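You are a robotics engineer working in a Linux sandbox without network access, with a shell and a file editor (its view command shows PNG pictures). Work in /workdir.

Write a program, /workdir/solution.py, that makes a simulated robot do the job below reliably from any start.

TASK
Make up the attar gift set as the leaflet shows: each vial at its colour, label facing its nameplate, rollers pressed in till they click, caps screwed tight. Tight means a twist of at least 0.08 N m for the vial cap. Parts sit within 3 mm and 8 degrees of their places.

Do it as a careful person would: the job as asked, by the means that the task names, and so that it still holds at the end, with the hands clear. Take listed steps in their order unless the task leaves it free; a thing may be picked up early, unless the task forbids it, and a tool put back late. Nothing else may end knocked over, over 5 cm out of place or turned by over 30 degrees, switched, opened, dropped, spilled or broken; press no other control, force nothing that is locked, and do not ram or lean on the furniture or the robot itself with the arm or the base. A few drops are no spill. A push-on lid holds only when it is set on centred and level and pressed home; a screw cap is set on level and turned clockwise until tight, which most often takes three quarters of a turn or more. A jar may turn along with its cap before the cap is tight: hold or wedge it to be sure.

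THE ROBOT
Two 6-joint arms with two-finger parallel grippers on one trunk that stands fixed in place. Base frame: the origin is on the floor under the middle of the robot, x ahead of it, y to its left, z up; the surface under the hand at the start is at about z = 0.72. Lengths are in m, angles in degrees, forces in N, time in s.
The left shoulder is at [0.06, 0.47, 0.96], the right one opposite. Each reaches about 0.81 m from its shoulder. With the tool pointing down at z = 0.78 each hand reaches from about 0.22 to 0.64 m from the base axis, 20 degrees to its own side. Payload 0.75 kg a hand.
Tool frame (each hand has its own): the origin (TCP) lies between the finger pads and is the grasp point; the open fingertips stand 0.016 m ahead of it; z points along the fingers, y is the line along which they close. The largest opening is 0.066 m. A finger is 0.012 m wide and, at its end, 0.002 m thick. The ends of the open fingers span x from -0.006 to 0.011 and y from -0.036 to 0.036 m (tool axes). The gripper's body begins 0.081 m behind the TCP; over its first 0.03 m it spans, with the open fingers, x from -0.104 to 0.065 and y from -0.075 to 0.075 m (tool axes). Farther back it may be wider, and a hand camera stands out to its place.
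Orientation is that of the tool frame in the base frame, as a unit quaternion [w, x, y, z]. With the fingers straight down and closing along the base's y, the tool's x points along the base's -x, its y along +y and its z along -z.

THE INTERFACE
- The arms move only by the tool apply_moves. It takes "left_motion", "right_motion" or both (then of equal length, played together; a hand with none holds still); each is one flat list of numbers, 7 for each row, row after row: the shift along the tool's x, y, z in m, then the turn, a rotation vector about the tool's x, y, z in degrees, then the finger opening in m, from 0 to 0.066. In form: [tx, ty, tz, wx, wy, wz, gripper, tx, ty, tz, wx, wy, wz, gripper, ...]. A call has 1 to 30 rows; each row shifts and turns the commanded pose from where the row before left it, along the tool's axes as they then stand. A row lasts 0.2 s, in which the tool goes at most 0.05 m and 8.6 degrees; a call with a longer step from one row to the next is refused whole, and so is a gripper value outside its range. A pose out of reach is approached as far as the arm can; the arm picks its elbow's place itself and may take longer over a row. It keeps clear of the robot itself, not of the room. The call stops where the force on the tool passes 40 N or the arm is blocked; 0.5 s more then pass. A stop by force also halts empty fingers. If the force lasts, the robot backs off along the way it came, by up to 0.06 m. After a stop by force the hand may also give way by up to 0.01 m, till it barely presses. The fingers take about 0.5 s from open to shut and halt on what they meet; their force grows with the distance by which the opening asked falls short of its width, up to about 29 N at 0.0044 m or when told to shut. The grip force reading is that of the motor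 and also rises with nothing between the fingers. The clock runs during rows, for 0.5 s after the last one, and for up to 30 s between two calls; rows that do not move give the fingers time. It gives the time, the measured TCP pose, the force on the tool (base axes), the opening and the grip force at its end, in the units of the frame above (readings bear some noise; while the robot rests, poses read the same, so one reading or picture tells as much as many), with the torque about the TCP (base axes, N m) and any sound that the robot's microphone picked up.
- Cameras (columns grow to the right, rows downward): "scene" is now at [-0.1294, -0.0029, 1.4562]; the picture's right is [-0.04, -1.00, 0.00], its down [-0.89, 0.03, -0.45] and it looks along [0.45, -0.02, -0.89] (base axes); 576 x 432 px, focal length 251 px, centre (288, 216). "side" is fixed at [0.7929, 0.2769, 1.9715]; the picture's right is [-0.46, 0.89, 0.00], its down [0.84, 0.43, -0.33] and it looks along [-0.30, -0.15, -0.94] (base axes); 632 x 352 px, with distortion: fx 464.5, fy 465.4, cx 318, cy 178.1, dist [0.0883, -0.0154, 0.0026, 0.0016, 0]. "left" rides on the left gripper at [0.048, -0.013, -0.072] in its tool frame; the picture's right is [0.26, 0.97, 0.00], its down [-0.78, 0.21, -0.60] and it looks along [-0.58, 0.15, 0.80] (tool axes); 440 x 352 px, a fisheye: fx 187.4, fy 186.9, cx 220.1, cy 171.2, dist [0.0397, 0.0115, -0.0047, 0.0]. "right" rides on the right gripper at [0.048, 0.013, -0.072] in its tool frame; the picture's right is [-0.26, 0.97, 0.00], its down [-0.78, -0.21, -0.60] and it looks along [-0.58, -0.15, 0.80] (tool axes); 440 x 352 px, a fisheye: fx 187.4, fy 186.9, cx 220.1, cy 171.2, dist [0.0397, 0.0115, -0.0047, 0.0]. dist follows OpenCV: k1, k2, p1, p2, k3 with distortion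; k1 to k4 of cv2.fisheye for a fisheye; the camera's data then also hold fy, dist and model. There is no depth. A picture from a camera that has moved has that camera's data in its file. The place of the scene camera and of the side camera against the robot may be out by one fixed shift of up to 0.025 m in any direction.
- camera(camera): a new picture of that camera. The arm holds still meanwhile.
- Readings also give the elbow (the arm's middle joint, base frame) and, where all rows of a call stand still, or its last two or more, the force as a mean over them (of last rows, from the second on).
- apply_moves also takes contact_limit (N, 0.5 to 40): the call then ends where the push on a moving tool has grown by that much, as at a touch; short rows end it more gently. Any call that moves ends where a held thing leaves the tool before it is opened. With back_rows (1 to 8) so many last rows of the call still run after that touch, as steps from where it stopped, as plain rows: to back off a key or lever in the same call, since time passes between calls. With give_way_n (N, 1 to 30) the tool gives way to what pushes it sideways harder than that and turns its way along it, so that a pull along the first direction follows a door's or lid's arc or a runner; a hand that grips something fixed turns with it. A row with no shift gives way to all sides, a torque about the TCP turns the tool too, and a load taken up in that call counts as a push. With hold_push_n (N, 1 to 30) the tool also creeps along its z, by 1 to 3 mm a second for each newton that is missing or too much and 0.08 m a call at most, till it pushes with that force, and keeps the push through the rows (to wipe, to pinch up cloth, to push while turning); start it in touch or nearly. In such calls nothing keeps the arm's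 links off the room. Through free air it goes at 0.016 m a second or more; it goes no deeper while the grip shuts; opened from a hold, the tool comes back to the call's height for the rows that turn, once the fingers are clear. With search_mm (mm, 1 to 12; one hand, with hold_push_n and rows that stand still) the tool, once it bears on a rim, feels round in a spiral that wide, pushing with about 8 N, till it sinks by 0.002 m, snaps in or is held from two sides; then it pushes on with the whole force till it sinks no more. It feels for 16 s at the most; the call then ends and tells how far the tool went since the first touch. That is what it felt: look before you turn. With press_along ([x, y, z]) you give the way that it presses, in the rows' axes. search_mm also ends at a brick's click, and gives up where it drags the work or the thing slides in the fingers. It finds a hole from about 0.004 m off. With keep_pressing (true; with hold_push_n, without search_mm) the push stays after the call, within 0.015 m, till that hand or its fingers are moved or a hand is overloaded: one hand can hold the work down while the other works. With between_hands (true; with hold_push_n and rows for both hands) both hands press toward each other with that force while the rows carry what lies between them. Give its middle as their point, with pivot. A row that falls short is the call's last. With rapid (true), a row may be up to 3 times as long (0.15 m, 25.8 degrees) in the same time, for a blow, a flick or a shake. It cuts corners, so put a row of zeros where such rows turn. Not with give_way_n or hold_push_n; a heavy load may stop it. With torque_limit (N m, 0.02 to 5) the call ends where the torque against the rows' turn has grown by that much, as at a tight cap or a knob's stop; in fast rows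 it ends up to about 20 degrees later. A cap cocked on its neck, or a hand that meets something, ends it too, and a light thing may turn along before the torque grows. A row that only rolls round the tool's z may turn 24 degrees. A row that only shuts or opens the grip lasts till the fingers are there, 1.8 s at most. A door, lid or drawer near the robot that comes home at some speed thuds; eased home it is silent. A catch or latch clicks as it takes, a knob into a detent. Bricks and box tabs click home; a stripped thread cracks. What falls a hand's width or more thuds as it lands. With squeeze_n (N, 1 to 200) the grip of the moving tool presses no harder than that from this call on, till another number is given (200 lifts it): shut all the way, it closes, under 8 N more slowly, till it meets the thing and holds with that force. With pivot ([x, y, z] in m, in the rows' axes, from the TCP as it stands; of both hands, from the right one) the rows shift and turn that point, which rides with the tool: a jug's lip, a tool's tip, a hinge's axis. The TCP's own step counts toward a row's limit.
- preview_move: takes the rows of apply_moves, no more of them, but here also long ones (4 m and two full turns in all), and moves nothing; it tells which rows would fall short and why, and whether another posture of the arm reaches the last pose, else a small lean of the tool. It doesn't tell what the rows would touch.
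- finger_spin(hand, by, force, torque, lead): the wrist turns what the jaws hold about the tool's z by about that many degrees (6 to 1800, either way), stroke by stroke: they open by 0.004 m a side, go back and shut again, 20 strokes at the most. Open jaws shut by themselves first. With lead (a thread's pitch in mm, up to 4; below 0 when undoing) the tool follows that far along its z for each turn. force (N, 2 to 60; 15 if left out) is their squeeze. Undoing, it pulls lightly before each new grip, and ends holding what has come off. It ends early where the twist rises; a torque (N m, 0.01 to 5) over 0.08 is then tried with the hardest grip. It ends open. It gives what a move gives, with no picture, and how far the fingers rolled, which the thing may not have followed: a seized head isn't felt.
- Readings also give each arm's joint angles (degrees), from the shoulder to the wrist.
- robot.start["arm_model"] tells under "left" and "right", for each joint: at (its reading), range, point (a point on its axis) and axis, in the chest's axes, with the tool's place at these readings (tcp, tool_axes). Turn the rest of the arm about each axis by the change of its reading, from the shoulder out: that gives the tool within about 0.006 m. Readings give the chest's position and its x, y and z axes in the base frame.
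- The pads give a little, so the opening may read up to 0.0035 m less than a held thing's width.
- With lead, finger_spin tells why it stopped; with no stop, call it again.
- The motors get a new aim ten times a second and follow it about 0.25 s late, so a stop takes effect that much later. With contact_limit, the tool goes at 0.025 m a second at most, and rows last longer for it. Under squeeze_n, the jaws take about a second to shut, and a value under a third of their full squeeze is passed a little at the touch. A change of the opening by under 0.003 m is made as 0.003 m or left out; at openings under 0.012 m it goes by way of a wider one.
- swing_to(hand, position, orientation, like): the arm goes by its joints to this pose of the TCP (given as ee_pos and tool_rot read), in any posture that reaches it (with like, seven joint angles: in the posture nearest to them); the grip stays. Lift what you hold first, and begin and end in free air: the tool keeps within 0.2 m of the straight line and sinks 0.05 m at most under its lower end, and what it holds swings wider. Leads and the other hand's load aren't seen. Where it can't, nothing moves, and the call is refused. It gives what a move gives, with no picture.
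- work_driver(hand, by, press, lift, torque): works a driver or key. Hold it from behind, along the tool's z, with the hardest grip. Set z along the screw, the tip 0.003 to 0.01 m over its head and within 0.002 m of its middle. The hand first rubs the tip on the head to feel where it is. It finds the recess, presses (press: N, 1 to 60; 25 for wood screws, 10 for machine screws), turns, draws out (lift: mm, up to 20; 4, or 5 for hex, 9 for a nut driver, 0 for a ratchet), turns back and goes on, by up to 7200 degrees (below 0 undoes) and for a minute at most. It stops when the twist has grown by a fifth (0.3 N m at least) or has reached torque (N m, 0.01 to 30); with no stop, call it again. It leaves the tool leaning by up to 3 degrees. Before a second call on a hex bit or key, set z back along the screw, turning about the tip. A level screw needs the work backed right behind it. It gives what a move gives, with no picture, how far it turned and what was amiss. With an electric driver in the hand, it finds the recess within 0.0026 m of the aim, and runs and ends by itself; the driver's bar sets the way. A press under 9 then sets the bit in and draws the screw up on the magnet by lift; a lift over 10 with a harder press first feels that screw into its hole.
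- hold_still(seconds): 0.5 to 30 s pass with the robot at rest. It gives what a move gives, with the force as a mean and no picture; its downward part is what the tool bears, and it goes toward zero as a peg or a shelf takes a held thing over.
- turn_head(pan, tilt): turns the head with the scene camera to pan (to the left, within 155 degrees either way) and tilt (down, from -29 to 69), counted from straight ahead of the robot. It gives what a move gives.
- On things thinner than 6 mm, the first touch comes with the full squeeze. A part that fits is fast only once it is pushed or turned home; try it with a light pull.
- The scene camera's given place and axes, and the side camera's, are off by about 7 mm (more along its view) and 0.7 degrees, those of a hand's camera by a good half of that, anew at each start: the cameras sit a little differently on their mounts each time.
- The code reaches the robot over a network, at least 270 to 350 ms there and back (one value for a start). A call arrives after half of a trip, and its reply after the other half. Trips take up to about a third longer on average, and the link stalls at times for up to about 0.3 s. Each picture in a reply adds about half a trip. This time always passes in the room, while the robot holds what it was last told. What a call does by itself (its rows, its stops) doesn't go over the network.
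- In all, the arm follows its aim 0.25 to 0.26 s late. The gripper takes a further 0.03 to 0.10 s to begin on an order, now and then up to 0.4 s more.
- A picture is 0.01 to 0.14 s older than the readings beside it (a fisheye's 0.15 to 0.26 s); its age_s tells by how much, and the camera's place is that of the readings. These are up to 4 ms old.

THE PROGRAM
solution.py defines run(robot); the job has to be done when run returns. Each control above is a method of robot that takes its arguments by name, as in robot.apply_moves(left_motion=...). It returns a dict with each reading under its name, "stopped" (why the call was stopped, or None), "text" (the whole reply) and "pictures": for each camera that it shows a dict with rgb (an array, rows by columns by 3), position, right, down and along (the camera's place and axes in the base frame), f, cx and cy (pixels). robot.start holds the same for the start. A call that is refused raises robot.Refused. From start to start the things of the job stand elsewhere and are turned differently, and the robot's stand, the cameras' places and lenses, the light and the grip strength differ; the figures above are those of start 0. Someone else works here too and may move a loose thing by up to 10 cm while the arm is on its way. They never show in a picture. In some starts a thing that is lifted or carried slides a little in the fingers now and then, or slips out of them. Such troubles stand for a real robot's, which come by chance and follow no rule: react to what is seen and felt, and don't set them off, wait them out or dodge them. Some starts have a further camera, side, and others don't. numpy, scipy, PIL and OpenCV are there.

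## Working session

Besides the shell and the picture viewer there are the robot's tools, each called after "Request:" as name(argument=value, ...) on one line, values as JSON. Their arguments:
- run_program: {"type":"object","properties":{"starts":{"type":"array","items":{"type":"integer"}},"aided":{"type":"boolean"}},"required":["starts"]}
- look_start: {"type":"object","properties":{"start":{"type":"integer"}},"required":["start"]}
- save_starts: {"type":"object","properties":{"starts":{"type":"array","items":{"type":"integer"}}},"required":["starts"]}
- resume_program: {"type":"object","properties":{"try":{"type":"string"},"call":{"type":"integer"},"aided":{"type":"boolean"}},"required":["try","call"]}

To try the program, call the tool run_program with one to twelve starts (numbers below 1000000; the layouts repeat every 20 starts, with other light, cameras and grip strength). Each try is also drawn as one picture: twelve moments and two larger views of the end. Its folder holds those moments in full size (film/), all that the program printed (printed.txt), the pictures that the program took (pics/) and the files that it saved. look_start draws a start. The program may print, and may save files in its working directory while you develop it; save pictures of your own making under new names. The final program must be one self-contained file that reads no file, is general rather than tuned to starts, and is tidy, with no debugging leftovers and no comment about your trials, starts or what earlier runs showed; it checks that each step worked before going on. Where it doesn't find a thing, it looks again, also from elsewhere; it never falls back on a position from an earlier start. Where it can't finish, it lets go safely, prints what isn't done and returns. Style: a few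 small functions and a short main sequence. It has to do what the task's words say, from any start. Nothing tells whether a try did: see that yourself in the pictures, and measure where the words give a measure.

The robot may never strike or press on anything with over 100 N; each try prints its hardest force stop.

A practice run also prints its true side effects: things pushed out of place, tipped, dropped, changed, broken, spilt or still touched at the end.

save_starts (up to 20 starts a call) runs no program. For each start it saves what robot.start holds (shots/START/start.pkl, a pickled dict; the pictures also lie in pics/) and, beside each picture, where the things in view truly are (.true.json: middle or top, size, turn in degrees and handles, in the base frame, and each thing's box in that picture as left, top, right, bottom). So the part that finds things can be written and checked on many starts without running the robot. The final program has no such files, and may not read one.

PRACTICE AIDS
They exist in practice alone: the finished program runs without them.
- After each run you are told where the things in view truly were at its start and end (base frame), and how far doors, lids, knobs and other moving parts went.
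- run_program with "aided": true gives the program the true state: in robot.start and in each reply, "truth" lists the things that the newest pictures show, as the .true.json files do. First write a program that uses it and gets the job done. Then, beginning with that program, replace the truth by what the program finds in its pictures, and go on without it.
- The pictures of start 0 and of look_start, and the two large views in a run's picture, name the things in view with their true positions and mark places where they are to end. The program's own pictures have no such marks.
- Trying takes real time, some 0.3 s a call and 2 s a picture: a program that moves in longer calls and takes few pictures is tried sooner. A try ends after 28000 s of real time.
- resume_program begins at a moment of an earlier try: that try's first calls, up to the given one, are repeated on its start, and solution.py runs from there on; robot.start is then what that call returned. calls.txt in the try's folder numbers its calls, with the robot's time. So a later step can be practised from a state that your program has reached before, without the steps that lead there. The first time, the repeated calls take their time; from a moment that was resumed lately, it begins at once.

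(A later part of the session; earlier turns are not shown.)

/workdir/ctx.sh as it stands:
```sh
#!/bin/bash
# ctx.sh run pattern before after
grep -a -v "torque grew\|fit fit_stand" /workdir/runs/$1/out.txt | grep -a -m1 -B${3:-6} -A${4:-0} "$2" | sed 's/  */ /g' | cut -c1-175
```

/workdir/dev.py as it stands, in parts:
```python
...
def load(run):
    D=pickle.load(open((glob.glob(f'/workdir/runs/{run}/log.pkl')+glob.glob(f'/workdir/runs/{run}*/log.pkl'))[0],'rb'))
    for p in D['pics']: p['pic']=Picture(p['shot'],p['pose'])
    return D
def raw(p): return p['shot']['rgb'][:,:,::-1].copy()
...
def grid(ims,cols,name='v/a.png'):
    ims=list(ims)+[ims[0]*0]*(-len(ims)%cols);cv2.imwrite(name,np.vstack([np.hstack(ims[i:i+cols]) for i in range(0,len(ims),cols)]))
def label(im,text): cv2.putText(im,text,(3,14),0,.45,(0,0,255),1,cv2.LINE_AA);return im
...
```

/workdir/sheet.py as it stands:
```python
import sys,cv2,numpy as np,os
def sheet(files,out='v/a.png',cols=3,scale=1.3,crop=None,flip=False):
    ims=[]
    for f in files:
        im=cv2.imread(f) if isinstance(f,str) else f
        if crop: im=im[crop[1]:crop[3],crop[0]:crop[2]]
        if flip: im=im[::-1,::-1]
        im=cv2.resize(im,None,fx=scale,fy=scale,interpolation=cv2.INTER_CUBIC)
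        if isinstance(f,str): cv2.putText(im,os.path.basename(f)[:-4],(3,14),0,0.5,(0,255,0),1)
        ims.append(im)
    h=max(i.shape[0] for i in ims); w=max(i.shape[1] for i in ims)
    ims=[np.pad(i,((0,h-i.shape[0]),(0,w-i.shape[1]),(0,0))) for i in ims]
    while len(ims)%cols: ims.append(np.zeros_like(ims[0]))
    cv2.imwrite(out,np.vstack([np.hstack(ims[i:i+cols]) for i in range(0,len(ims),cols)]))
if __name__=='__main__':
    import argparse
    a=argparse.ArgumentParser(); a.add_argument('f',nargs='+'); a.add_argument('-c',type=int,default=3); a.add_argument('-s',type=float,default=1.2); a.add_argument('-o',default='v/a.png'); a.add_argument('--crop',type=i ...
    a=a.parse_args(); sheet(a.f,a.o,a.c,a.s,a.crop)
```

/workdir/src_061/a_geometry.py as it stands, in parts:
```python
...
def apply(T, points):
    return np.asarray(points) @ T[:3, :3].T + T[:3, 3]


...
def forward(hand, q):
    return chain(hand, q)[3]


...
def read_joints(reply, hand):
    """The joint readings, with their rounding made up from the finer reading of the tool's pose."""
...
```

```bash
cd /workdir && cat src/c_arm.py src/e_moves.py
```

```text
# ---------------------------------------------------------------- one arm
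STICTION = np.array([0.15, 0.85, 0.3, 0.15, 0.2, 0.15]) * DEG
TRUST, WIDENING = np.array([0.6, 0.9, 0.6, 0.5, 0.4, 0.5]), np.array([0.2, 0.35, 0.3, 0.1, 0.1, 0.1])
LEAST_TURN = np.array([0.04, 0.08, 0.1, 0.08, 0.06, 0.2]) * DEG
STIFFNESS = np.array([70, 260, 225, 30, 90, 10])
OPEN = 0.066
STRIDE = 0.004
# Slices of one finger: z, the x range and the y range, in mm.
FINGER = np.vstack([lattice((x0, x1), (y0, y1), (z, z), 7) for z, x0, x1, y0, y1 in (
    (16, -3, 8, 0, 2), (12, -4, 9, 0, 3), (6, -5, 10, 0, 5.5), (0, -7, 12, 1, 8), (-8, -11, 14, 1, 12),
    (-18, -15, 16, 2, 16), (-30, -20, 19, 4, 22), (-42, -25, 24, 5, 25), (-54, -27, 38, 5, 27), (-68, -27, 42, 5, 28))])


def finger_points(opening):
    finger = FINGER + [0, opening / 2, 0]
    return np.vstack([finger, finger * [1, -1, 1]])


class Trouble(Exception):
    """A step did not work."""


class Arm:
    """An arm with soft, sticking joints whose readings are off by constant angles."""

    def __init__(self, robot, hand):
        self.robot, self.hand, self.reply = robot, hand, robot.start
        self.offset, self.mount, self.mount_error = np.zeros(6), None, np.zeros(6)
        self.command, self.sag, self.stiction = self.readings, np.zeros(6), STICTION.copy()
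        self.opening, self.sounds = OPEN, []
        self.part, self.held = None, None

    @property
    def readings(self):
        return read_joints(self.reply, self.hand)

    @property
    def joints(self):
        return self.readings + self.offset

    @property
    def tool(self):
        return forward(self.hand, self.joints)

    @property
    def gap(self):
        return self.reply[self.hand + "_opening"]

    @property
    def load(self):
        """How hard something pushes the tool up, the joints' friction included."""
        return self.reply[self.hand + "_contact_force"][2]

    @property
    def fingers(self):
        """The fingers as bodies that hide what is behind them, without their knuckles right beside the camera."""
        points = finger_points(self.gap)
        return np.split(apply(self.tool, points[(points[:, 0] < 0.026) & (points[:, 2] > -0.06)]), 2)

    def look(self):
        shot = self.robot.camera(camera=self.hand)["pictures"][self.hand]
        if self.mount is None:
            axes = Rotation.from_matrix(np.column_stack([shot["right"], shot["down"], shot["along"]]))
            self.mount = inverse(forward(self.hand, self.readings)) @ pose(shot["position"], axes.as_matrix())
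        picture = Picture(shot, self.tool @ self.mount @ from_vector(self.mount_error))
        return picture if self.part else picture.without(self.fingers)

    def rows(self, start, end, stride):
        count = 1
        while True:
            poses = [forward(self.hand, q) for q in np.linspace(start, end, count + 1)]
            steps = np.array([to_vector(inverse(a) @ b) for a, b in zip(poses, poses[1:])])
            size = max(np.linalg.norm(steps[:, :3], axis=1).max() / stride,
                       np.linalg.norm(steps[:, 3:], axis=1).max() / (8 * DEG), abs(end - start).max() / count / 0.2)
            if size <= 1:
                return [[*step[:3], *(step[3:] / DEG), self.opening] for step in steps]
            count = int(np.ceil(count * size))

    def send(self, rows, **options):
        for first in range(0, len(rows), 30):
            motion = [float(value) for row in rows[first:first + 30] for value in row]
            self.reply = self.robot.apply_moves(**{self.hand + "_motion": motion}, **options)
            self.sounds += self.reply["text"].split("heard:")[1:]
            if self.reply["stopped"] or "out of reach" in self.reply["text"]:
                self.command = self.readings + (0 if self.reply["stopped"] else self.sag)
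                return False
        return True

    def play(self, commands, stride=0.035, **options):
        """Plays joint commands as rows."""
        commands = [self.command] + list(commands)
        self.command = commands[-1]
        return self.send([row for a, b in zip(commands, commands[1:]) for row in self.rows(a, b, stride)], **options)

    def follow(self, path, stride=0.035, touching=False):
        """Leads the true joints along a path, with each command ahead by the joint's sag and stiction."""
        start = last = self.joints
        commands, way = [], np.zeros(6)
        for q in path:
            before, way = way, np.sign(q - last) * (abs(q - last) > 0.5 * LEAST_TURN)
            lead = self.sag + way * self.stiction - self.offset
            if (way != before)[1:3].any() and abs(q - last).max() > 1.5 * DEG:
                commands.append(last + lead)
            commands.append(q + lead)
            last = q
        done = self.play(commands, stride)
        if done and not touching:
            self.learn(way, self.joints - start)
        return done

    def learn(self, way, moved):
        """Updates each joint's sag and stiction from how far it trails its command."""
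        trail = self.command - self.readings - self.sag
        surplus = trail - np.where(way != 0, way * self.stiction, np.clip(trail, -self.stiction, self.stiction))
        surplus = np.clip(surplus, -1.5 * DEG, 1.5 * DEG)
        if abs(moved).max() > 5 * DEG:
            self.sag += 0.8 * surplus
            return
        stuck = (way != 0) & (abs(moved) < 0.06 * DEG)
        surplus = (surplus + stuck * way * 0.1 * self.stiction) * TRUST
        self.sag += surplus * (1 - WIDENING)
        self.stiction = np.clip(self.stiction + way * surplus * WIDENING, 0.7 * STICTION, 1.5 * STICTION)

    def line(self, target, stride=0.012, touching=False):
        """Moves the tool straight to a pose."""
        start = self.tool
        shift, turn = target[:3, 3] - start[:3, 3], to_vector(inverse(start) @ target) * [0, 0, 0, 1, 1, 1]
        count = int(max(np.linalg.norm(shift) / 0.02, np.linalg.norm(turn) / (6 * DEG))) + 1
        path = [self.solve(shifted(start @ from_vector(turn * k / count), shift * k / count))
                for k in range(1, count + 1)]
        return self.follow(path, stride, touching)

    def solve(self, target):
        q = reachable(self.hand, target, 5 * DEG)
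        if q is None:
            raise Trouble("a pose is out of reach")
        return q

    def miss(self, target, point=(0, 0, 0)):
        """How far a point of the tool, and its orientation, are from where the target pose has them."""
        tool = self.tool
        return np.r_[apply(target, point) - apply(tool, point), to_vector(target @ inverse(tool))[3:]]

    def blocked(self, target):
        return self.load > 13 and self.miss(target)[2] < 0

    def settle(self, target, point=(0, 0, 0), level=0.6 * MM, height=1.2 * MM, angle=1 * DEG, tries=12):
        """Nudges the joints until a point of the tool is in place; the wrist stands in for stuck joints."""
        weight = 1 / np.array([level, level, height, angle, angle, angle])
        for _ in range(tries):
            miss = self.miss(target, point) * weight
            if max(np.hypot(*miss[:2]), abs(miss[2]), np.linalg.norm(miss[3:])) < 1:
                return True
            J = jacobian(self.hand, self.joints)
            J[:3] += np.cross(J[3:].T, self.tool[:3, :3] @ point).T
            J, best = J * weight[:, None], (np.inf, None)
            for free in itertools.product((0, 1), repeat=6):
                step = np.linalg.lstsq(J * free, miss, rcond=None)[0]
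                cost = np.sum((J @ step - miss) ** 2) + np.dot([0.15, 0.5, 0.6, 0.1, 0.1, 0.05], free)
                if any(free) and cost < best[0] and (abs(step) >= LEAST_TURN * free).all():
                    best = cost, step
            if best[1] is None or self.blocked(target) or not self.follow([self.joints + best[1]]):
                break
        return False

    def glide(self, *shifts):
        """Shifts the command without any turn, giving way: the kind of move that the arm repeats exactly."""
        start, rows = forward(self.hand, self.command), []
        gain = jacobian(self.hand, self.joints)[:3] @ np.linalg.inv(jacobian(self.hand, self.command))[:, :3]
        shifts = np.linalg.solve(gain, np.transpose(shifts)).T
        for shift in shifts:
            count = int(np.linalg.norm(shift) / STRIDE) + 1
            rows += [[*(shift @ start[:3, :3] / count), 0, 0, 0, self.opening]] * count
        self.command = solve_joints(self.hand, shifted(start, shifts.sum(0)))
        return self.send(rows, give_way_n=30)

    def push(self, force):
        """Adds a downward force by leading each joint as far as its share of the load deflects it."""
        lead = jacobian(self.hand, self.joints)[2] * -force / STIFFNESS
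        return self.play([self.command + lead] * 2, 0.005)

    def relax(self):
        self.play([self.readings + self.sag])

    def twist(self, angle, torque):
        """Rolls the tool slowly, until the twist against it has grown to the torque; returns how far it got."""
        start = self.readings[5]
        self.command = self.command + [0, 0, 0, 0, 0, angle]
        self.send([[0, 0, 0, 0, 0, angle / DEG / 30, self.opening]] * 30, torque_limit=torque)
        return self.readings[5] - start

    def grip(self, opening, squeeze=200):
        self.opening = opening
        self.send([[0] * 6 + [opening]], squeeze_n=squeeze)
# ---------------------------------------------------------------- keeping clear of things
PALM = np.vstack([lattice((-30, 40), (-75, 75), (-81, -111), 30), lattice((-104, 65), (-35, 35), (-81, -141), 35),
                  lattice((-35, 35), (-35, 35), (-170, -230), 35), lattice((40, 65), (-30, 30), (-68, -68), 30)])


def block(T, x, y, z, rounding=0):
    """An obstacle: a box whose ranges are given in mm in the frame T."""
    ranges = np.array([x, y, z]) * MM
    return inverse(T @ pose(ranges.mean(1))), (ranges[:, 1] - ranges[:, 0]) / 2 - rounding * MM, rounding * MM


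def clearance(points, blocks):
    """The least distance from the points to the obstacles; below zero within one."""
    least = np.inf
    for into, half, rounding in blocks:
        beyond = abs(apply(into, points)) - half
        distance = np.linalg.norm(np.maximum(beyond, 0), axis=-1) + np.minimum(beyond.max(-1), 0) - rounding
        least = np.minimum(least, distance.min(-1))
    return least


def slab(height):
    return block(pose((0, 0, TABLE)), (-999, 1999), (-1999, 1999), (-999, height))


def leaflet_block(x, yaw=0.0, y=(-999, 999)):
    return block(level_pose(x, 0, yaw, TABLE) @ pose(rotation=rot_y(25 * DEG)), (0, 300), y, (-99, 310))


ROBOT = [block(pose((0, 0, TABLE)), (-999, 190), (-999, 999), (-99, 115)),
         block(pose(), (-130, 135), (-120, 120), (0, 1600))]
UNEXPLORED = (slab(95), *ROBOT, leaflet_block(0.62))


def body_points(hand, q):
    elbow, wrist, _, tool = chain(hand, q)
    return np.vstack([apply(tool, PALM), np.linspace(wrist, elbow, 8) - 0.035 * UP])


def arm_points(arm, q):
    carried = finger_points(max(arm.opening, arm.gap))
    if arm.part:
        carried = np.vstack([carried, apply(arm.held, arm.part.kind.hull)])
    return np.vstack([body_points(arm.hand, q), apply(forward(arm.hand, q), carried)])


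def travel(arm, target, blocks=UNEXPLORED):
    """Goes by the joints to a pose in free air, rising on the way as far as needed."""
    start, goal = arm.joints, arm.solve(target)

    def room(a, b):
        count = int(abs(b - a).max() / (5 * DEG)) + 3
        return clearance(np.vstack([arm_points(arm, q) for q in np.linspace(a, b, count)]), blocks)

    needed = min(room(start, start), room(goal, goal), 0.016) - 0.003
    for rise in np.array([0, 2.5, 5, 8, 12, 17, 23, 32]) * DEG:
        path = [start, start - [0, rise, 0, 0, 0, 0], goal - [0, rise, 0, 0, 0, 0], goal]
        if room(path[1], path[2]) > needed:
            break
    if not arm.follow(path[1:] if rise else [goal]):
        raise Trouble("the arm was stopped on its way")


def viewpoint(arm, target, distance, rotation, aside=0.18):
    """The tool pose with that orientation whose camera sees the target clear of the fingers."""
    eye = np.array([0.048, -0.013 if arm.hand == "left" else 0.013, -0.072])
    return pose(target - rotation @ (eye + distance * unit(np.array([-aside, 0, 1]))), rotation)


def viewpoints(arm, target, distances):
    """All reachable poses for looking at a target from above, with their joint angles."""
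    outward, found = heading(target - SHOULDER[arm.hand]), []
    for distance, aside, turn, lean, roll in itertools.product(
            distances, (0.15, 0.4), range(-160, 181, 20), range(0, 61, 15), range(6)):
        rotation = leaning(target, outward + turn * DEG, lean * DEG)[:3, :3] @ rot_z(roll * np.pi / 3)
        if (rotation @ unit(np.array([-aside, 0, 1])))[2] < -0.6 and (lean or 0 <= turn < 60):
            T = viewpoint(arm, target, distance, rotation, aside)
            found.append((T, reachable(arm.hand, T)))
    return [(T, q) for T, q in found if q is not None]


def look_at(arm, target, distances, blocks, dislike):
    """A picture of a target from the clear viewpoint whose line of sight is disliked least."""
    def cost(option):
        T, q = option
        sight = unit(apply(T, arm.mount[:3, 3]) - target)
        return dislike(sight) + 0.15 * np.linalg.norm((q - now) * [1, 1, 1, 1, 1, 0.4])

    now = arm.joints
    for T, q in sorted(viewpoints(arm, target, distances), key=cost):
        if clearance(arm_points(arm, q), blocks) > 0.015:
            travel(arm, T, blocks)
            return arm.look()
    raise Trouble("there is no place to look from")


def park(arm):
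    place = leaning(SHOULDER[arm.hand] + [0.34, 0, 0.02], 0, 0)
    if np.linalg.norm(arm.tool[:3, 3] - place[:3, 3]) > 0.03:
        travel(arm, place)


# ---------------------------------------------------------------- calibration
def find_stand(arm):
    """Looks for the stand from above, from several places if need be."""
    for x, y, turn in ((0.46, 0, 0), (0.40, 0.08, 20), (0.50, 0, -15), (0.36, -0.05, 0)):
        middle = np.array([x, y, STAND_TOP])
        rotation = leaning(middle, heading(middle - SHOULDER[arm.hand]) + turn * DEG, 25 * DEG)[:3, :3]
        travel(arm, viewpoint(arm, middle, 0.27, rotation))
        fit = search_stand(arm.look(), middle, 0.18, np.arange(0, 360, 4) * DEG)
        if fit.score > 0.6 and fit.count > 80:
            return level_pose(*fit.pose[:2, 3], heading(fit.pose[:, 0]), STAND_TOP)
    raise Trouble("the stand was not found")


def varied(options, count):
    """So many viewpoints whose postures differ most, in an order that is short to travel."""
    features = np.array([np.r_[2 * q[:5], np.cos(q[5]), np.sin(q[5])] for _, q in options])
    chosen = [int(np.argmin(np.linalg.norm(features - features.mean(0), axis=1)))]
    while len(chosen) < count:
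        chosen.append(int(np.argmax(np.linalg.norm(features[:, None] - features[chosen], axis=2).min(1))))
    return [options[i][0] for i in sorted(chosen, key=lambda i: options[i][1][5])]


def calibrate(arms):
    """Learns where each hand truly is from many looks at the stand; returns the stand's pose."""
    for _ in range(3):
        views = []
        for arm in arms[::-1]:
            park(arm)
        for count, arm in enumerate(arms, 1):
            stand = find_stand(arm)
            options = [(T, q) for T, q in viewpoints(arm, stand[:3, 3], (0.19, 0.22))
                       if clearance(arm_points(arm, q), UNEXPLORED) > 0.025]
            for T in varied(options, 9):
                travel(arm, T)
                views.append(View(arm, arm.readings, arm.look()))
                views[-1].take(search_stand(views[-1].picture, stand[:3, 3], 0.045,
                                            heading(stand[:, 0]) + np.arange(-10, 11, 2) * DEG))
                if any(view.stand is not None for view in views):
                    stand = adjust(arms[:count], views, stand)
            park(arm)
        for view in views:
            view.take(fit_outline([view.picture], STAND, stand, (3, 3, 3, 2, 2, 2), (4, 3, 2, 2)))
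        stand = adjust(arms, views, stand)
        if all(sum(view.error < 4 for view in views if view.arm is arm) >= 7 for arm in arms):
            return stand
    raise Trouble("the hand cameras could not be calibrated")
```

```bash
cd /workdir && cat > t90.py <<'EOF'
from dev import *
D=pickle.load(open('runs/066_start1073/log.pkl','rb'))
for c in D['log']:
    if 728<=c[1]<=756:
        r=c[4]
        if 'left_ee_pos' not in r: print(c[1],c[2]); continue
        h='left'
        T=forward(h,read_joints(r,h)+D['cal'][h][0])
        print(c[1],c[2],apply(T,(0,0,.016))*1e3,r[h+'_opening'],r[h+'_contact_force'],r['stopped'],[ (t['name'][:14],np.round(np.array(t['centre'])*1e3).tolist(),t.get('tilt'),t.get('turn',t.get('yaw'))) for t in (r.get('truth') or []) if ('khus' in t['name'] or 'stand' in t['name'])], [l for l in r['text'].split('\n') if 'heard' in l])
print([q['n'] for q in D['pics'] if 700<q['n']<770])
ims=[label(cv2.resize(raw(q),None,fx=1.5,fy=1.5),str(q['n'])) for q in D['pics'] if q['n'] in (736,749,754,725)]
grid(ims,2)
EOF
export OMP_NUM_THREADS=1; python t90.py; ./ctx.sh 066_start1073 "n74[5-9]" 25 6
```

```text
728 camera
729 apply_moves [328.67 117.14 734.61] 0.0389 [-3.9, 3.5, 2.5] None [('attar gift sta', [374.0, -35.0, 732.0], 0, 148.0), ('khus attar via', [326.0, -5.0, 758.0], 0, 148.0)] []
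730 apply_moves [328.67 114.01 733.7 ] 0.0389 [1.4, 0.5, 0.7] None [('attar gift sta', [374.0, -35.0, 732.0], 0, 148.0), ('khus attar via', [326.0, -5.0, 758.0], 0, 148.0)] []
731 apply_moves [328.17 115.82 734.18] 0.0389 [-3.1, 1.1, -0.5] None [('attar gift sta', [374.0, -35.0, 732.0], 0, 148.0), ('khus attar via', [326.0, -5.0, 758.0], 0, 148.0)] []
732 apply_moves [329.28 115.31 728.99] 0.0389 [-0.8, 0.9, 2.4] None [('attar gift sta', [374.0, -35.0, 732.0], 0, 148.0), ('khus attar via', [326.0, -5.0, 758.0], 0, 148.0)] []
733 apply_moves [329.55 115.13 728.74] 0.0215 [0.3, 0.5, 3.0] None [('attar gift sta', [374.0, -35.0, 732.0], 0, 148.0), ('khus attar via', [326.0, -5.0, 758.0], 0, 148.0)] []
734 apply_moves [327.35 116.52 761.99] 0.0215 [6.2, -4.1, -4.7] None [('attar gift sta', [374.0, -35.0, 732.0], 0, 148.0), ('khus attar via', [326.0, -5.0, 758.0], 0, 148.0)] []
735 apply_moves [363.35  30.3  823.65] 0.0215 [-5.7, 4.2, 1.3] None [('attar gift sta', [374.0, -35.0, 732.0], 0, 148.0), ('khus attar via', [326.0, -5.0, 758.0], 0, 148.0)] []
736 camera
737 apply_moves [325.08 -11.57 823.72] 0.0215 [7.6, -6.9, -3.5] None [('attar gift sta', [374.0, -35.0, 732.0], 0, 148.0), ('khus attar via', [326.0, -5.0, 758.0], 0, 148.0)] []
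738 apply_moves [323.67  -9.83 819.51] 0.0215 [-3.2, 2.6, 1.7] None [('attar gift sta', [374.0, -35.0, 732.0], 0, 148.0), ('khus attar via', [326.0, -5.0, 758.0], 0, 148.0)] []
739 apply_moves [325.14  -8.82 817.46] 0.0215 [-0.1, 0.3, -0.9] None [('attar gift sta', [374.0, -35.0, 732.0], 0, 148.0), ('khus attar via', [326.0, -5.0, 758.0], 0, 148.0)] []
740 apply_moves [323.66  -9.97 817.16] 0.0215 [-1.2, 1.8, -0.9] None [('attar gift sta', [374.0, -35.0, 732.0], 0, 148.0), ('khus attar via', [326.0, -5.0, 758.0], 0, 148.0)] []
741 apply_moves [323.23 -10.83 817.98] 0.0215 [-2.1, 2.8, -0.6] None [('attar gift sta', [374.0, -35.0, 732.0], 0, 148.0), ('khus attar via', [326.0, -5.0, 758.0], 0, 148.0)] []
742 apply_moves [325.41  -9.84 810.42] 0.0215 [-5.1, 6.1, 1.6] None [('attar gift sta', [374.0, -35.0, 732.0], 0, 148.0), ('khus attar via', [326.0, -5.0, 758.0], 0, 148.0)] []
743 apply_moves [325.16 -12.13 808.03] 0.0215 [6.6, -4.9, -3.1] None [('attar gift sta', [374.0, -35.0, 732.0], 0, 148.0), ('khus attar via', [326.0, -5.0, 758.0], 0, 148.0)] []
744 apply_moves [323.61 -10.29 798.98] 0.0215 [-3.2, 2.8, 1.4] None [('attar gift sta', [374.0, -35.0, 732.0], 0, 148.0), ('khus attar via', [326.0, -5.0, 758.0], 1, 148.0)] []
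745 apply_moves [321.71  -9.85 797.14] 0.0 [-0.4, 1.9, 0.5] stopped in row 1 (left hand): the held thing left the tool; the commanded pose is now the measured one [('attar gift sta', [378.0, -28.0, 732.0], 0, 142.0), ('khus attar via', [294.0, -49.0, 732.0], 90, 166.0)] ['heard: thud']
746 apply_moves [321.3   -9.66 797.45] 0.0041 [-4.3, 5.0, 1.8] None [('attar gift sta', [378.0, -28.0, 732.0], 0, 142.0), ('khus attar via', [294.0, -49.0, 732.0], 90, 166.0)] []
747 apply_moves [321.67  -9.89 795.71] 0.013 [5.1, -4.5, -0.9] None [('attar gift sta', [378.0, -28.0, 732.0], 0, 142.0), ('khus attar via', [294.0, -49.0, 732.0], 90, 166.0)] []
748 apply_moves [315.91 -12.48 852.9 ] 0.013 [3.7, -4.3, -3.1] None [('attar gift sta', [378.0, -28.0, 732.0], 0, 142.0), ('khus attar via', [294.0, -49.0, 732.0], 90, 166.0)] []
749 camera
750 hold_still [315.81 -12.39 853.24] 0.013 [4.3, -4.3, -3.2] None [('attar gift sta', [378.0, -28.0, 732.0], 0, 142.0), ('khus attar via', [294.0, -49.0, 732.0], 90, 166.0)] []
751 apply_moves [396.91 469.35 962.5 ] 0.013 [5.8, 1.5, 1.2] None [('attar gift sta', [378.0, -28.0, 732.0], 0, 142.0), ('khus attar via', [294.0, -49.0, 732.0], 90, 166.0)] []
752 apply_moves [396.49 470.34 962.23] 0.013 [3.4, 1.2, 0.6] None [('attar gift sta', [378.0, -28.0, 732.0], 0, 142.0), ('khus attar via', [294.0, -49.0, 732.0], 90, 166.0)] []
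753 apply_moves [396.49 470.26 962.23] 0.013 [4.2, -0.9, 0.5] None [('attar gift sta', [378.0, -28.0, 732.0], 0, 142.0), ('khus attar via', [294.0, -49.0, 732.0], 90, 166.0)] []
754 camera
755 apply_moves [396.49 470.26 962.23] 0.013 [4.3, 0.1, -0.3] None [('attar gift sta', [378.0, -28.0, 732.0], 0, 142.0), ('khus attar via', [294.0, -49.0, 732.0], 90, 166.0)] []
756 apply_moves [396.49 470.26 962.23] 0.013 [5.0, 0.1, -0.3] None [('attar gift sta', [378.0, -28.0, 732.0], 0, 142.0), ('khus attar via', [294.0, -49.0, 732.0], 90, 166.0)] []
[703, 719, 721, 723, 725, 728, 736, 749, 754, 766, 768]
 fit(0.97 117 moved 0.1) stand n658 est [374.87 -37.1 732. ] tilt 0 yaw 148 true-est [0.13 4.1 0. ] tilt 0 yaw 149.0
 axis n658 cap score 0.90 [-0.25 -0.39]
 turned n665 150 before: cap [0.375, -0.033, 0.793] 176.0 0 vial [0.375, -0.033, 0.758] 147.0 stand [0.375, -0.033, 0.732] 149.0 tool [374.87 -38.36 804.83]
 fit(0.98 127 moved 0.2) stand n667 est [374.76 -37.32 732. ] tilt 0 yaw 148 true-est [0.24 4.32 0. ] tilt 0 yaw 149.0
 axis n667 cap score 0.94 [-0.5 -0.21]
 turned n676 137 before: cap [0.375, -0.034, 0.792] 26.0 0 vial [0.375, -0.034, 0.758] 148.0 stand [0.375, -0.033, 0.732] 149.0 tool [374.98 -37.86 804.98]
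 fit(0.98 123 moved 0.6) stand n678 est [374.38 -37.72 732. ] tilt 0 yaw 148 true-est [0.62 3.72 0. ] tilt 0 yaw 149.0
 axis n678 cap score 0.85 [-0.11 0.01]
 turned n691 21 before: cap [0.375, -0.034, 0.792] -110.0 0 vial [0.375, -0.034, 0.758] 147.0 stand [0.375, -0.034, 0.732] 149.0 tool [372.65 -39.89 805.34]
CHECKPOINT 553 call 693 t 1454.1
 inspected(3, True) cap n700 est [329.95 272.49 732.24] tilt 90 yaw -50 true-est [-4.95 2.51 -1.24] tilt 90 yaw 131.0
PLAN cap left stage pitch 60 cost 4.2 [0.32 0.28 0.73] [0.32 0.11 0.73] cam z 0.50 0.50
 again 0.89 [0.88 0.62 0.66]
 released cap n719 est [330.26 118.78 733.26] tilt 90 yaw 30 true-est [-4.26 1.22 -2.26] tilt 90 yaw -59.0
 inspected(3, True) cap n725 est [329.67 117.1 732.01] tilt 90 yaw 30 true-est [-3.67 2.9 -1.01] tilt 90 yaw -59.0
PLAN cap left final pitch 45 cost 0.3 [0.32 0.11 0.73] [ 0.33 -0.01 0.78] cam z -0.71 0.71
 again 0.88 [ 0.68 -0.32 0.83]
 held cap n736 est [365.12 32.59 824.38] tilt 0 yaw -137 true-est [-1.12 4.41 -1.38] tilt 1 yaw 59.0
 fit(1.00 41 moved 1.4) stand n736 est [374.3 -39.1 732. ] tilt 0 yaw 148 true-est [-0.3 4.1 0. ] tilt 0 yaw 148.0
 axis n736 roller score 0.79 [-1.1 -0.19]
 n742 edge out -1.8 side 0.3 z 8.1 Fz 1.6
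 n743 edge out -0.0 side 2.0 z 5.7 Fz -3.1
 n744 edge out -0.2 side -0.4 z -3.3 Fz 1.4
 slip_over cap OK
 [745] stopped in row 1 (left hand): the held thing left the tool
 released cap n749 est [325.37 -7.99 799.72] tilt 0 yaw -137 true-est [ 52.63 -20.01 -8.72] tilt 0 yaw -119.0
CHECKPOINT 554 call 750 t 1557.1
 fit(0.99 134 moved 8.6) stand n754 est [378.3 -31.44 732. ] tilt 0 yaw 141 true-est [-0.3 3.44 0. ] tilt 0 yaw 142.0
 axis n754 cap score 0.44 [1.23 4.15]
TROUBLE n763 no cap stands on the khus vial
Setback: no cap stands on the khus vial.
 fit(0.89 283 moved 0.4) stand n768 est [379.47 -31.98 732. ] tilt 0 yaw 142 true-est [-1.47 3.98 0. ] tilt 0 yaw 142.0
```

View /workdir/v/a.png

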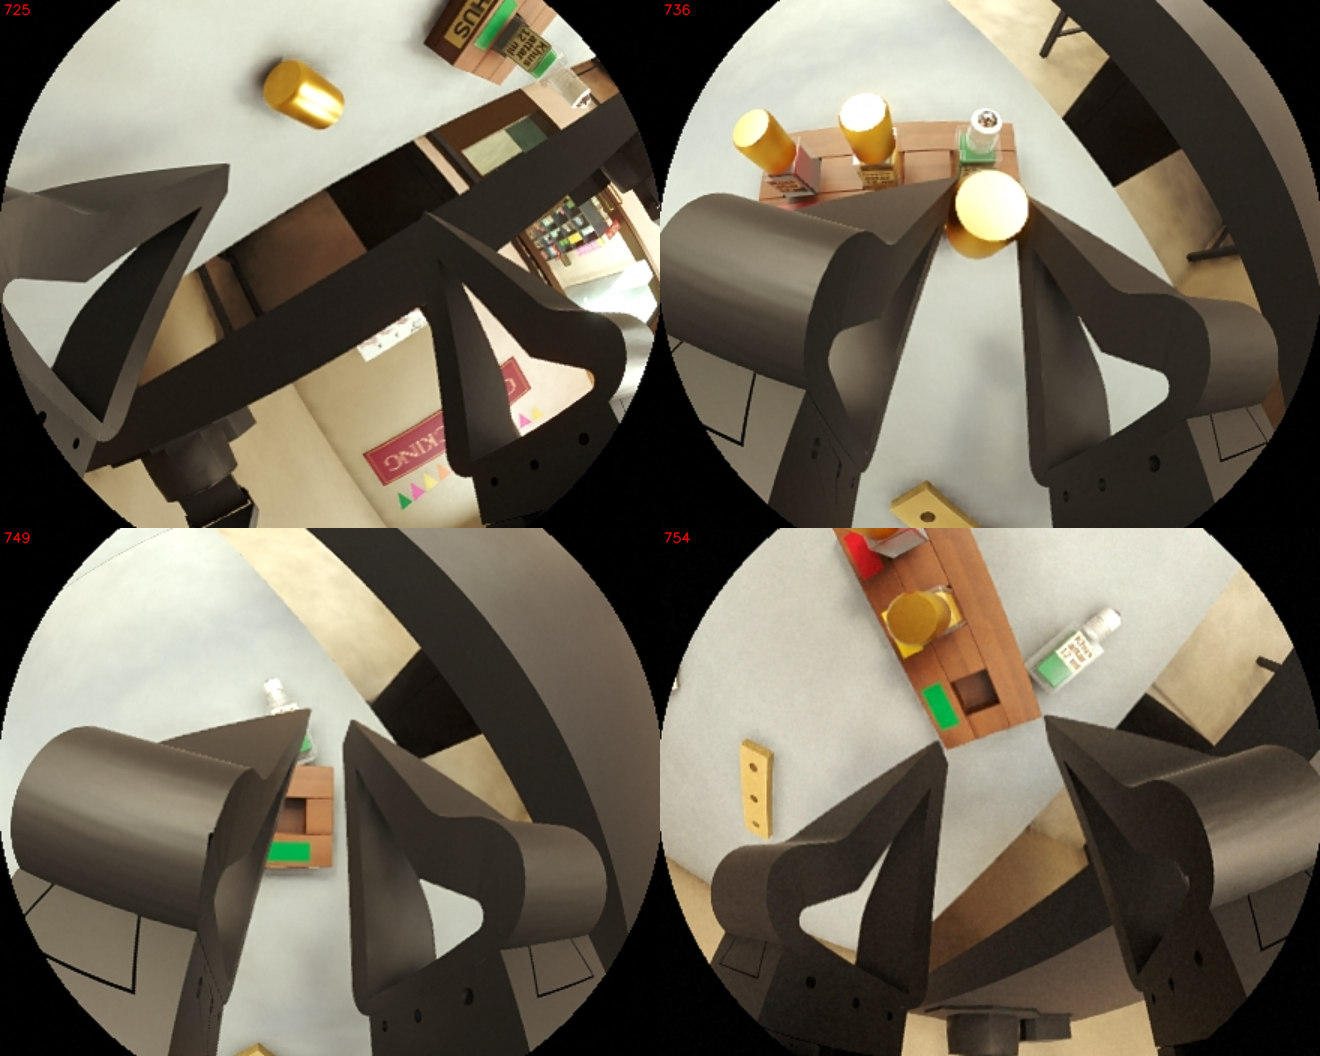

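```bash
cd /workdir && cat > t91.py <<'EOF'
from dev import *
D=pickle.load(open('runs/066_start1073/log.pkl','rb'))
for c in D['log']:
    if c[1] in (743,744,745):
        r=c[4]
        print(c[0],c[1],c[2],{k:(v if k!='left_motion' else len(v)) for k,v in c[3].items()})
        print(r['text'][:700])
        for t in r.get('truth') or []:
            if any(k in t['name'] for k in ('cap','plug','khus')): print('   ',{k:v for k,v in t.items() if k in('name','centre','tilt','turn','yaw')})
EOF
export OMP_NUM_THREADS=1; python t91.py; grep -a -c "slip_over cap OK" runs/0[3-6]*/out.txt | awk -F: '{s+=$2} END {print s}'; grep -a -A1 "slip_over cap OK\|dip_in roller OK\|tilt_in .* OK" runs/0[2-6]*/out.txt | grep -a "left the tool" | cut -c1-150
```

```text
call 743 apply_moves {'left_motion': 14}
t: 1547.4
left_ee_pos: [0.3374, 0.0024, 0.8246]
left_tool_rot: [-0.381, -0.364, 0.839, -0.133]
left_contact_force: [6.6, -4.9, -3.1]
left_wrist_torque: [0.09, 0.08, -0.14]
left_opening: 0.0215
left_finger_force: 24.6
left_joint angles: [43.6, 50.8, 0.0, 68.0, 50.3, 73.6, 69.9]
left_elbow: [0.2552, 0.2841, 1.1041]
right_ee_pos: [0.4134, -0.4673, 0.9801]
right_tool_rot: [0.021, -0.051, 0.998, -0.017]
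right_contact_force: [5.9, -0.1, 0.5]
right_wrist_torque: [-0.04, -0.05, 0.01]
right_opening: 0.0362
right_finger_force: 0.1
right_joint angles: [1.5, -0.7, 0.0, 106.3, -2.0, 71.9, -3.8]
right_elbow: [0.116, -0.4689, 1.261]
left joints allow a turn about the tool's z of: [240.0, -100.0]
chest posi
    {'name': 'khus attar vial', 'centre': [0.326, -0.005, 0.758], 'yaw': 148.0, 'tilt': 0}
    {'name': 'vial cap', 'centre': [0.374, -0.034, 0.791], 'yaw': -116.0, 'tilt': 0}
    {'name': 'roller plug', 'centre': [0.326, -0.005, 0.791], 'yaw': 122.0, 'tilt': 0}
    {'name': 'vial cap', 'centre': [0.422, -0.064, 0.791], 'yaw': -80.0, 'tilt': 0}
    {'name': 'vial cap', 'centre': [0.326, -0.007, 0.808], 'yaw': 59.0, 'tilt': 0}
call 744 apply_moves {'left_motion': 28}
t: 1549.0
left_ee_pos: [0.3358, 0.004, 0.8156]
left_tool_rot: [-0.379, -0.364, 0.841, -0.13]
left_contact_force: [-3.2, 2.8, 1.4]
left_wrist_torque: [-0.03, 0.1, -0.04]
left_opening: 0.0215
left_finger_force: 24.6
left_joint angles: [43.7, 51.3, 0.0, 68.6, 50.1, 72.8, 69.2]
left_elbow: [0.2562, 0.2829, 1.1009]
right_ee_pos: [0.4134, -0.4673, 0.9801]
right_tool_rot: [0.021, -0.051, 0.998, -0.017]
right_contact_force: [5.9, 0.3, 1.1]
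right_wrist_torque: [-0.02, -0.08, 0.01]
right_opening: 0.0362
right_finger_force: 0.1
right_joint angles: [1.5, -0.7, 0.0, 106.3, -2.0, 71.9, -3.8]
right_elbow: [0.116, -0.4689, 1.261]
left joints allow a turn about the tool's z of: [240.0, -100.0]
chest position
    {'name': 'khus attar vial', 'centre': [0.326, -0.005, 0.758], 'yaw': 148.0, 'tilt': 1}
    {'name': 'vial cap', 'centre': [0.374, -0.034, 0.791], 'yaw': -116.0, 'tilt': 0}
    {'name': 'roller plug', 'centre': [0.325, -0.005, 0.791], 'yaw': 122.0, 'tilt': 1}
    {'name': 'vial cap', 'centre': [0.422, -0.064, 0.791], 'yaw': -80.0, 'tilt': 0}
    {'name': 'vial cap', 'centre': [0.325, -0.004, 0.799], 'yaw': 59.0, 'tilt': 0}
call 745 apply_moves {'left_motion': 7, 'squeeze_n': 3}
t: 1550.3
left_ee_pos: [0.334, 0.0042, 0.8138]
left_tool_rot: [-0.38, -0.363, 0.841, -0.125]
left_contact_force: [-0.4, 1.9, 0.5]
left_mean force: [-4.63, 4.44, 1.64]
left_wrist_torque: [0.0, 0.1, -0.04]
left_opening: 0.0
left_finger_force: 19.3
left_joint angles: [43.8, 51.6, 0.0, 68.4, 49.8, 73.2, 69.5]
left_elbow: [0.256, 0.282, 1.0999]
right_ee_pos: [0.4134, -0.4673, 0.9799]
right_tool_rot: [0.021, -0.051, 0.998, -0.017]
right_contact_force: [0.0, -0.5, -0.4]
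right_mean force: [5.09, 0.61, -0.13]
right_wrist_torque: [-0.01, -0.08, 0.01]
right_opening: 0.0362
right_finger_force: 0.0
right_joint angles: [1.5, -0.7, 0.0, 106.4, -2.0, 71.9, -3.8]
right_elbow: [0.116, -0.4689, 1.261]
left joi
    {'name': 'khus attar vial', 'centre': [0.294, -0.049, 0.732], 'yaw': 166.0, 'tilt': 90}
    {'name': 'vial cap', 'centre': [0.378, -0.028, 0.791], 'yaw': -119.0, 'tilt': 0}
    {'name': 'roller plug', 'centre': [0.286, -0.081, 0.732], 'yaw': 166.0, 'tilt': 90}
    {'name': 'vial cap', 'centre': [0.422, -0.062, 0.791], 'yaw': -84.0, 'tilt': 0}
    {'name': 'vial cap', 'centre': [-0.02, -0.173, 0.057], 'yaw': -59.0, 'tilt': 90}
267
runs/066_start1073/out.txt-  [745] stopped in row 1 (left hand): the held thing left the tool
```

```bash
cd /workdir && grep -a -h -B1 "slip_over cap OK" runs/0[3-6]*/out.txt | grep -a edge | awk '{print int($8+100.5)-100}' | sort -n | uniq -c | tr '\n' ';'; echo; ./ctx.sh 066_start1001 "n577" 14 12
```

```text
      1 -5;      5 -3;     13 -2;     46 -1;     96 0;     67 1;     32 2;      6 3;      1 4;
 fit(0.88 244 moved 0.2) stand n541 est [351.47 -25.37 732. ] tilt 0 yaw -92 true-est [3.53 3.37 0. ] tilt 0 yaw -92.0
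 axis n541 cap score 0.79 [1.43 0.63]
 turned n548 16 before: cap [0.357, 0.034, 0.792] -130.0 0 vial [0.357, 0.034, 0.758] -94.0 stand [0.355, -0.022, 0.732] -92.0 tool [356.16 30.26 806.06]
CHECKPOINT 533 call 550 t 1222.1
 inspected(3, True) cap n556 est [365.46 332.72 732.23] tilt 90 yaw -72 true-est [ 2.54 4.28 -1.23] tilt 90 yaw 107.0
PLAN cap left final pitch 45 cost 2.1 [0.36 0.35 0.73] [ 0.35 -0.03 0.78] cam z -0.71 0.71
 again 0.95 [1.3 0.97 0.25]
 held cap n565 est [350.19 31.35 822.18] tilt 0 yaw -92 true-est [ 2.81 2.65 -0.18] tilt 0 yaw 95.0
 fit(0.99 176 moved 0.3) stand n565 est [351.81 -25.45 732. ] tilt 0 yaw -92 true-est [3.19 2.45 0. ] tilt 0 yaw -93.0
 axis n565 roller score 0.88 [ 0.45 -1.31]
 n570 edge out -1.1 side -0.9 z 7.5 Fz 2.9
 n571 edge out -0.7 side -1.5 z 2.3 Fz 1.9
 n572 edge out -0.5 side -0.0 z -1.2 Fz 3.4
 slip_over cap OK
 released cap n577 est [351.84 -25.48 801.76] tilt 0 yaw -92 true-est [ 9.16 25.48 -9.76] tilt 0 yaw -134.0
CHECKPOINT 543 call 578 t 1274.1
 fit(0.66 166 moved 17.5) stand n582 est [355.97 -42.41 732. ] tilt 0 yaw -93 true-est [ 2.03 -13.59 0. ] tilt 0 yaw -93.0
 axis n582 cap score 0.48 [2.23 3.61]
TROUBLE n588 no cap stands on the jasmine vial
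Setback: no cap stands on the jasmine vial.
 fit(0.97 254 moved 1.1) stand n593 est [354.68 -58.56 732. ] tilt 0 yaw -92 true-est [3.32 2.56 0. ] tilt 0 yaw -93.0
survey ['cap 1.68 [0.27 0.04]', 'cap 1.43 [ 0.35 -0.03]']
 inspected(3, True) cap n662 est [268.2 38.49 732.35] tilt 90 yaw -122 true-est [ 3.8 2.51 -1.35] tilt 90 yaw 58.0
PLAN cap left stage pitch 120 cost 9.8 [0.28 0.05 0.73] [0.34 0.19 0.73] cam z -0.50 -0.50
 again 0.89 [-0.7 0.45 0.92]
 released cap n682 est [329.91 179.59 732.46] tilt 90 yaw -120 true-est [ 4.09 2.41 -0.46] tilt 90 yaw -30.0
 inspected(3, True) cap n688 est [330.68 179.77 732.53] tilt 90 yaw -120 true-est [ 3.32 2.23 -0.53] tilt 90 yaw -30.0
```

```bash
cd /workdir && cat > t92.py <<'EOF'
from dev import *
D=pickle.load(open('runs/066_start1001/log.pkl','rb'))
for c in D['log']:
    if 562<=c[1]<=584:
        r=c[4]
        if 'left_ee_pos' not in r: print(c[1],c[2]); continue
        h='left' if 'left_motion' in c[3] else 'right'
        T=forward(h,read_joints(r,h)+D['cal'][h][0])
        print(c[1],r['t'],h,apply(T,(0,0,.016))*1e3,r[h+'_opening'],r[h+'_contact_force'],r['stopped'],[ (t['name'][-5:],np.round(np.array(t['centre'])*1e3).astype(int).tolist(),t.get('tilt'),t.get('yaw')) for t in (r.get('truth') or []) if ('cap' in t['name'] or 'stand' in t['name']) and t['centre'][1]<.15], [l for l in r['text'].split('\n') if 'heard' in l])
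EOF
export OMP_NUM_THREADS=1; python t92.py
```

```text
562 1246.9 left [365.2  335.1  727.56] 0.0221 [-0.8, 1.0, 1.8] None [('stand', [355, -23, 732], 0, -93.0), ('l cap', [272, 41, 731], 90, 58.0), ('l cap', [358, 33, 792], 0, -133.0)] []
563 1248.7 left [365.31 335.23 764.24] 0.0221 [4.6, -3.3, -5.2] None [('stand', [355, -23, 732], 0, -93.0), ('l cap', [272, 41, 731], 90, 58.0), ('l cap', [358, 33, 792], 0, -133.0)] []
564 1254.1 left [349.7   27.67 821.95] 0.0218 [-1.2, 1.3, 3.5] None [('stand', [355, -23, 732], 0, -93.0), ('l cap', [272, 41, 731], 90, 58.0), ('l cap', [358, 33, 792], 0, -133.0), ('l cap', [353, 34, 822], 0, 95.0)] []
565 camera
566 1257.1 left [349.11 -28.69 822.6 ] 0.0218 [-3.0, 4.8, 2.3] None [('stand', [358, -56, 732], 0, -93.0), ('l cap', [272, 41, 731], 90, 58.0), ('l cap', [361, 0, 792], 0, -134.0), ('l cap', [353, -22, 822], 1, 95.0)] []
567 1258.5 left [352.32 -29.54 819.17] 0.0218 [-2.2, 3.7, 2.0] None [('stand', [358, -56, 732], 0, -93.0), ('l cap', [272, 41, 731], 90, 58.0), ('l cap', [361, 0, 792], 0, -134.0), ('l cap', [356, -23, 819], 1, 95.0)] []
568 1259.6 left [352.39 -28.62 817.73] 0.0218 [1.4, -1.2, -1.5] None [('stand', [358, -56, 732], 0, -93.0), ('l cap', [272, 41, 731], 90, 58.0), ('l cap', [361, 0, 792], 0, -134.0), ('l cap', [356, -22, 817], 1, 95.0)] []
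569 1260.7 left [351.01 -29.49 817.56] 0.0218 [0.4, -0.1, 0.2] None [('stand', [358, -56, 732], 0, -93.0), ('l cap', [272, 41, 731], 90, 58.0), ('l cap', [361, 0, 792], 0, -134.0), ('l cap', [355, -23, 817], 1, 95.0)] []
570 1262.4 left [350.65 -28.67 810.22] 0.0218 [-0.1, 0.4, 2.9] None [('stand', [358, -56, 732], 0, -93.0), ('l cap', [272, 41, 731], 90, 58.0), ('l cap', [361, 0, 792], 0, -134.0), ('l cap', [354, -22, 810], 0, 96.0)] []
571 1263.7 left [349.92 -28.93 805.11] 0.0218 [-1.9, 3.0, 1.9] None [('stand', [358, -56, 732], 0, -93.0), ('l cap', [272, 41, 731], 90, 58.0), ('l cap', [361, 0, 792], 0, -134.0), ('l cap', [354, -23, 805], 1, 95.0)] []
572 1264.7 left [351.41 -29.17 801.53] 0.0218 [-3.4, 3.8, 3.4] None [('stand', [358, -56, 732], 0, -93.0), ('l cap', [272, 41, 731], 90, 58.0), ('l cap', [361, 0, 792], 0, -134.0), ('l cap', [355, -23, 801], 0, 96.0)] []
573 1266.3 left [352.19 -30.02 801.43] 0.0224 [-3.4, 5.0, 1.5] None [('stand', [358, -56, 732], 0, -93.0), ('l cap', [272, 41, 731], 90, 58.0), ('l cap', [361, 0, 792], 0, -134.0), ('l cap', [356, -24, 801], 1, 96.0)] []
574 1268.2 left [352.2  -30.12 801.53] 0.0264 [0.5, 0.8, 0.3] None [('stand', [358, -56, 732], 0, -93.0), ('l cap', [272, 41, 731], 90, 58.0), ('l cap', [361, 0, 792], 0, -134.0), ('l cap', [356, -23, 759], 0, 96.0)] []
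575 1269.5 left [352.17 -29.91 801.32] 0.0354 [-0.6, -0.2, 0.1] None [('stand', [358, -56, 732], 0, -93.0), ('l cap', [272, 41, 731], 90, 58.0), ('l cap', [361, 0, 792], 0, -134.0), ('l cap', [356, -23, 759], 0, 96.0)] []
576 1272.2 left [352.08 -30.44 847.33] 0.0354 [1.2, -0.8, -4.7] None [('stand', [358, -56, 732], 0, -93.0), ('l cap', [272, 41, 731], 90, 58.0), ('l cap', [361, 0, 792], 0, -134.0), ('l cap', [356, -23, 759], 0, 96.0)] []
577 camera
578 1274.1 right [ 398.54 -471.69  962.7 ] 0.0035 [1.7, -0.8, 1.2] None [('stand', [358, -56, 732], 0, -93.0), ('l cap', [272, 41, 731], 90, 58.0), ('l cap', [361, 0, 792], 0, -134.0), ('l cap', [356, -23, 759], 0, 96.0)] []
579 1278.6 left [396.22 472.88 962.52] 0.0354 [5.4, -0.7, -0.2] None [('stand', [358, -56, 732], 0, -93.0), ('l cap', [272, 41, 731], 90, 58.0), ('l cap', [361, 0, 792], 0, -134.0), ('l cap', [356, -23, 759], 0, 96.0)] []
580 1283.1 right [347.48 -22.14 835.37] 0.0355 [-4.8, -6.8, 1.2] None [('stand', [358, -56, 732], 0, -93.0), ('l cap', [272, 41, 731], 90, 58.0), ('l cap', [361, 0, 792], 0, -134.0), ('l cap', [356, -23, 759], 0, 96.0)] []
581 1284.3 right [354.44 -26.98 835.94] 0.0355 [6.3, 9.4, -2.1] None [('stand', [358, -56, 732], 0, -93.0), ('l cap', [272, 41, 731], 90, 58.0), ('l cap', [361, 0, 792], 0, -134.0), ('l cap', [356, -23, 759], 0, 96.0)] []
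582 camera
583 1288.5 right [355.69 -41.93 791.35] 0.0355 [1.2, 0.9, 2.3] None [('stand', [358, -56, 732], 0, -93.0), ('l cap', [272, 41, 731], 90, 58.0), ('l cap', [361, 0, 792], 0, -134.0), ('l cap', [356, -23, 759], 0, 96.0)] []
584 1289.7 right [355.5  -42.35 789.91] 0.0 [0.1, 0.1, 2.7] None [('stand', [358, -56, 732], 0, -93.0), ('l cap', [272, 41, 731], 90, 58.0), ('l cap', [361, 0, 792], 0, -134.0), ('l cap', [356, -23, 759], 0, 96.0)] []
```

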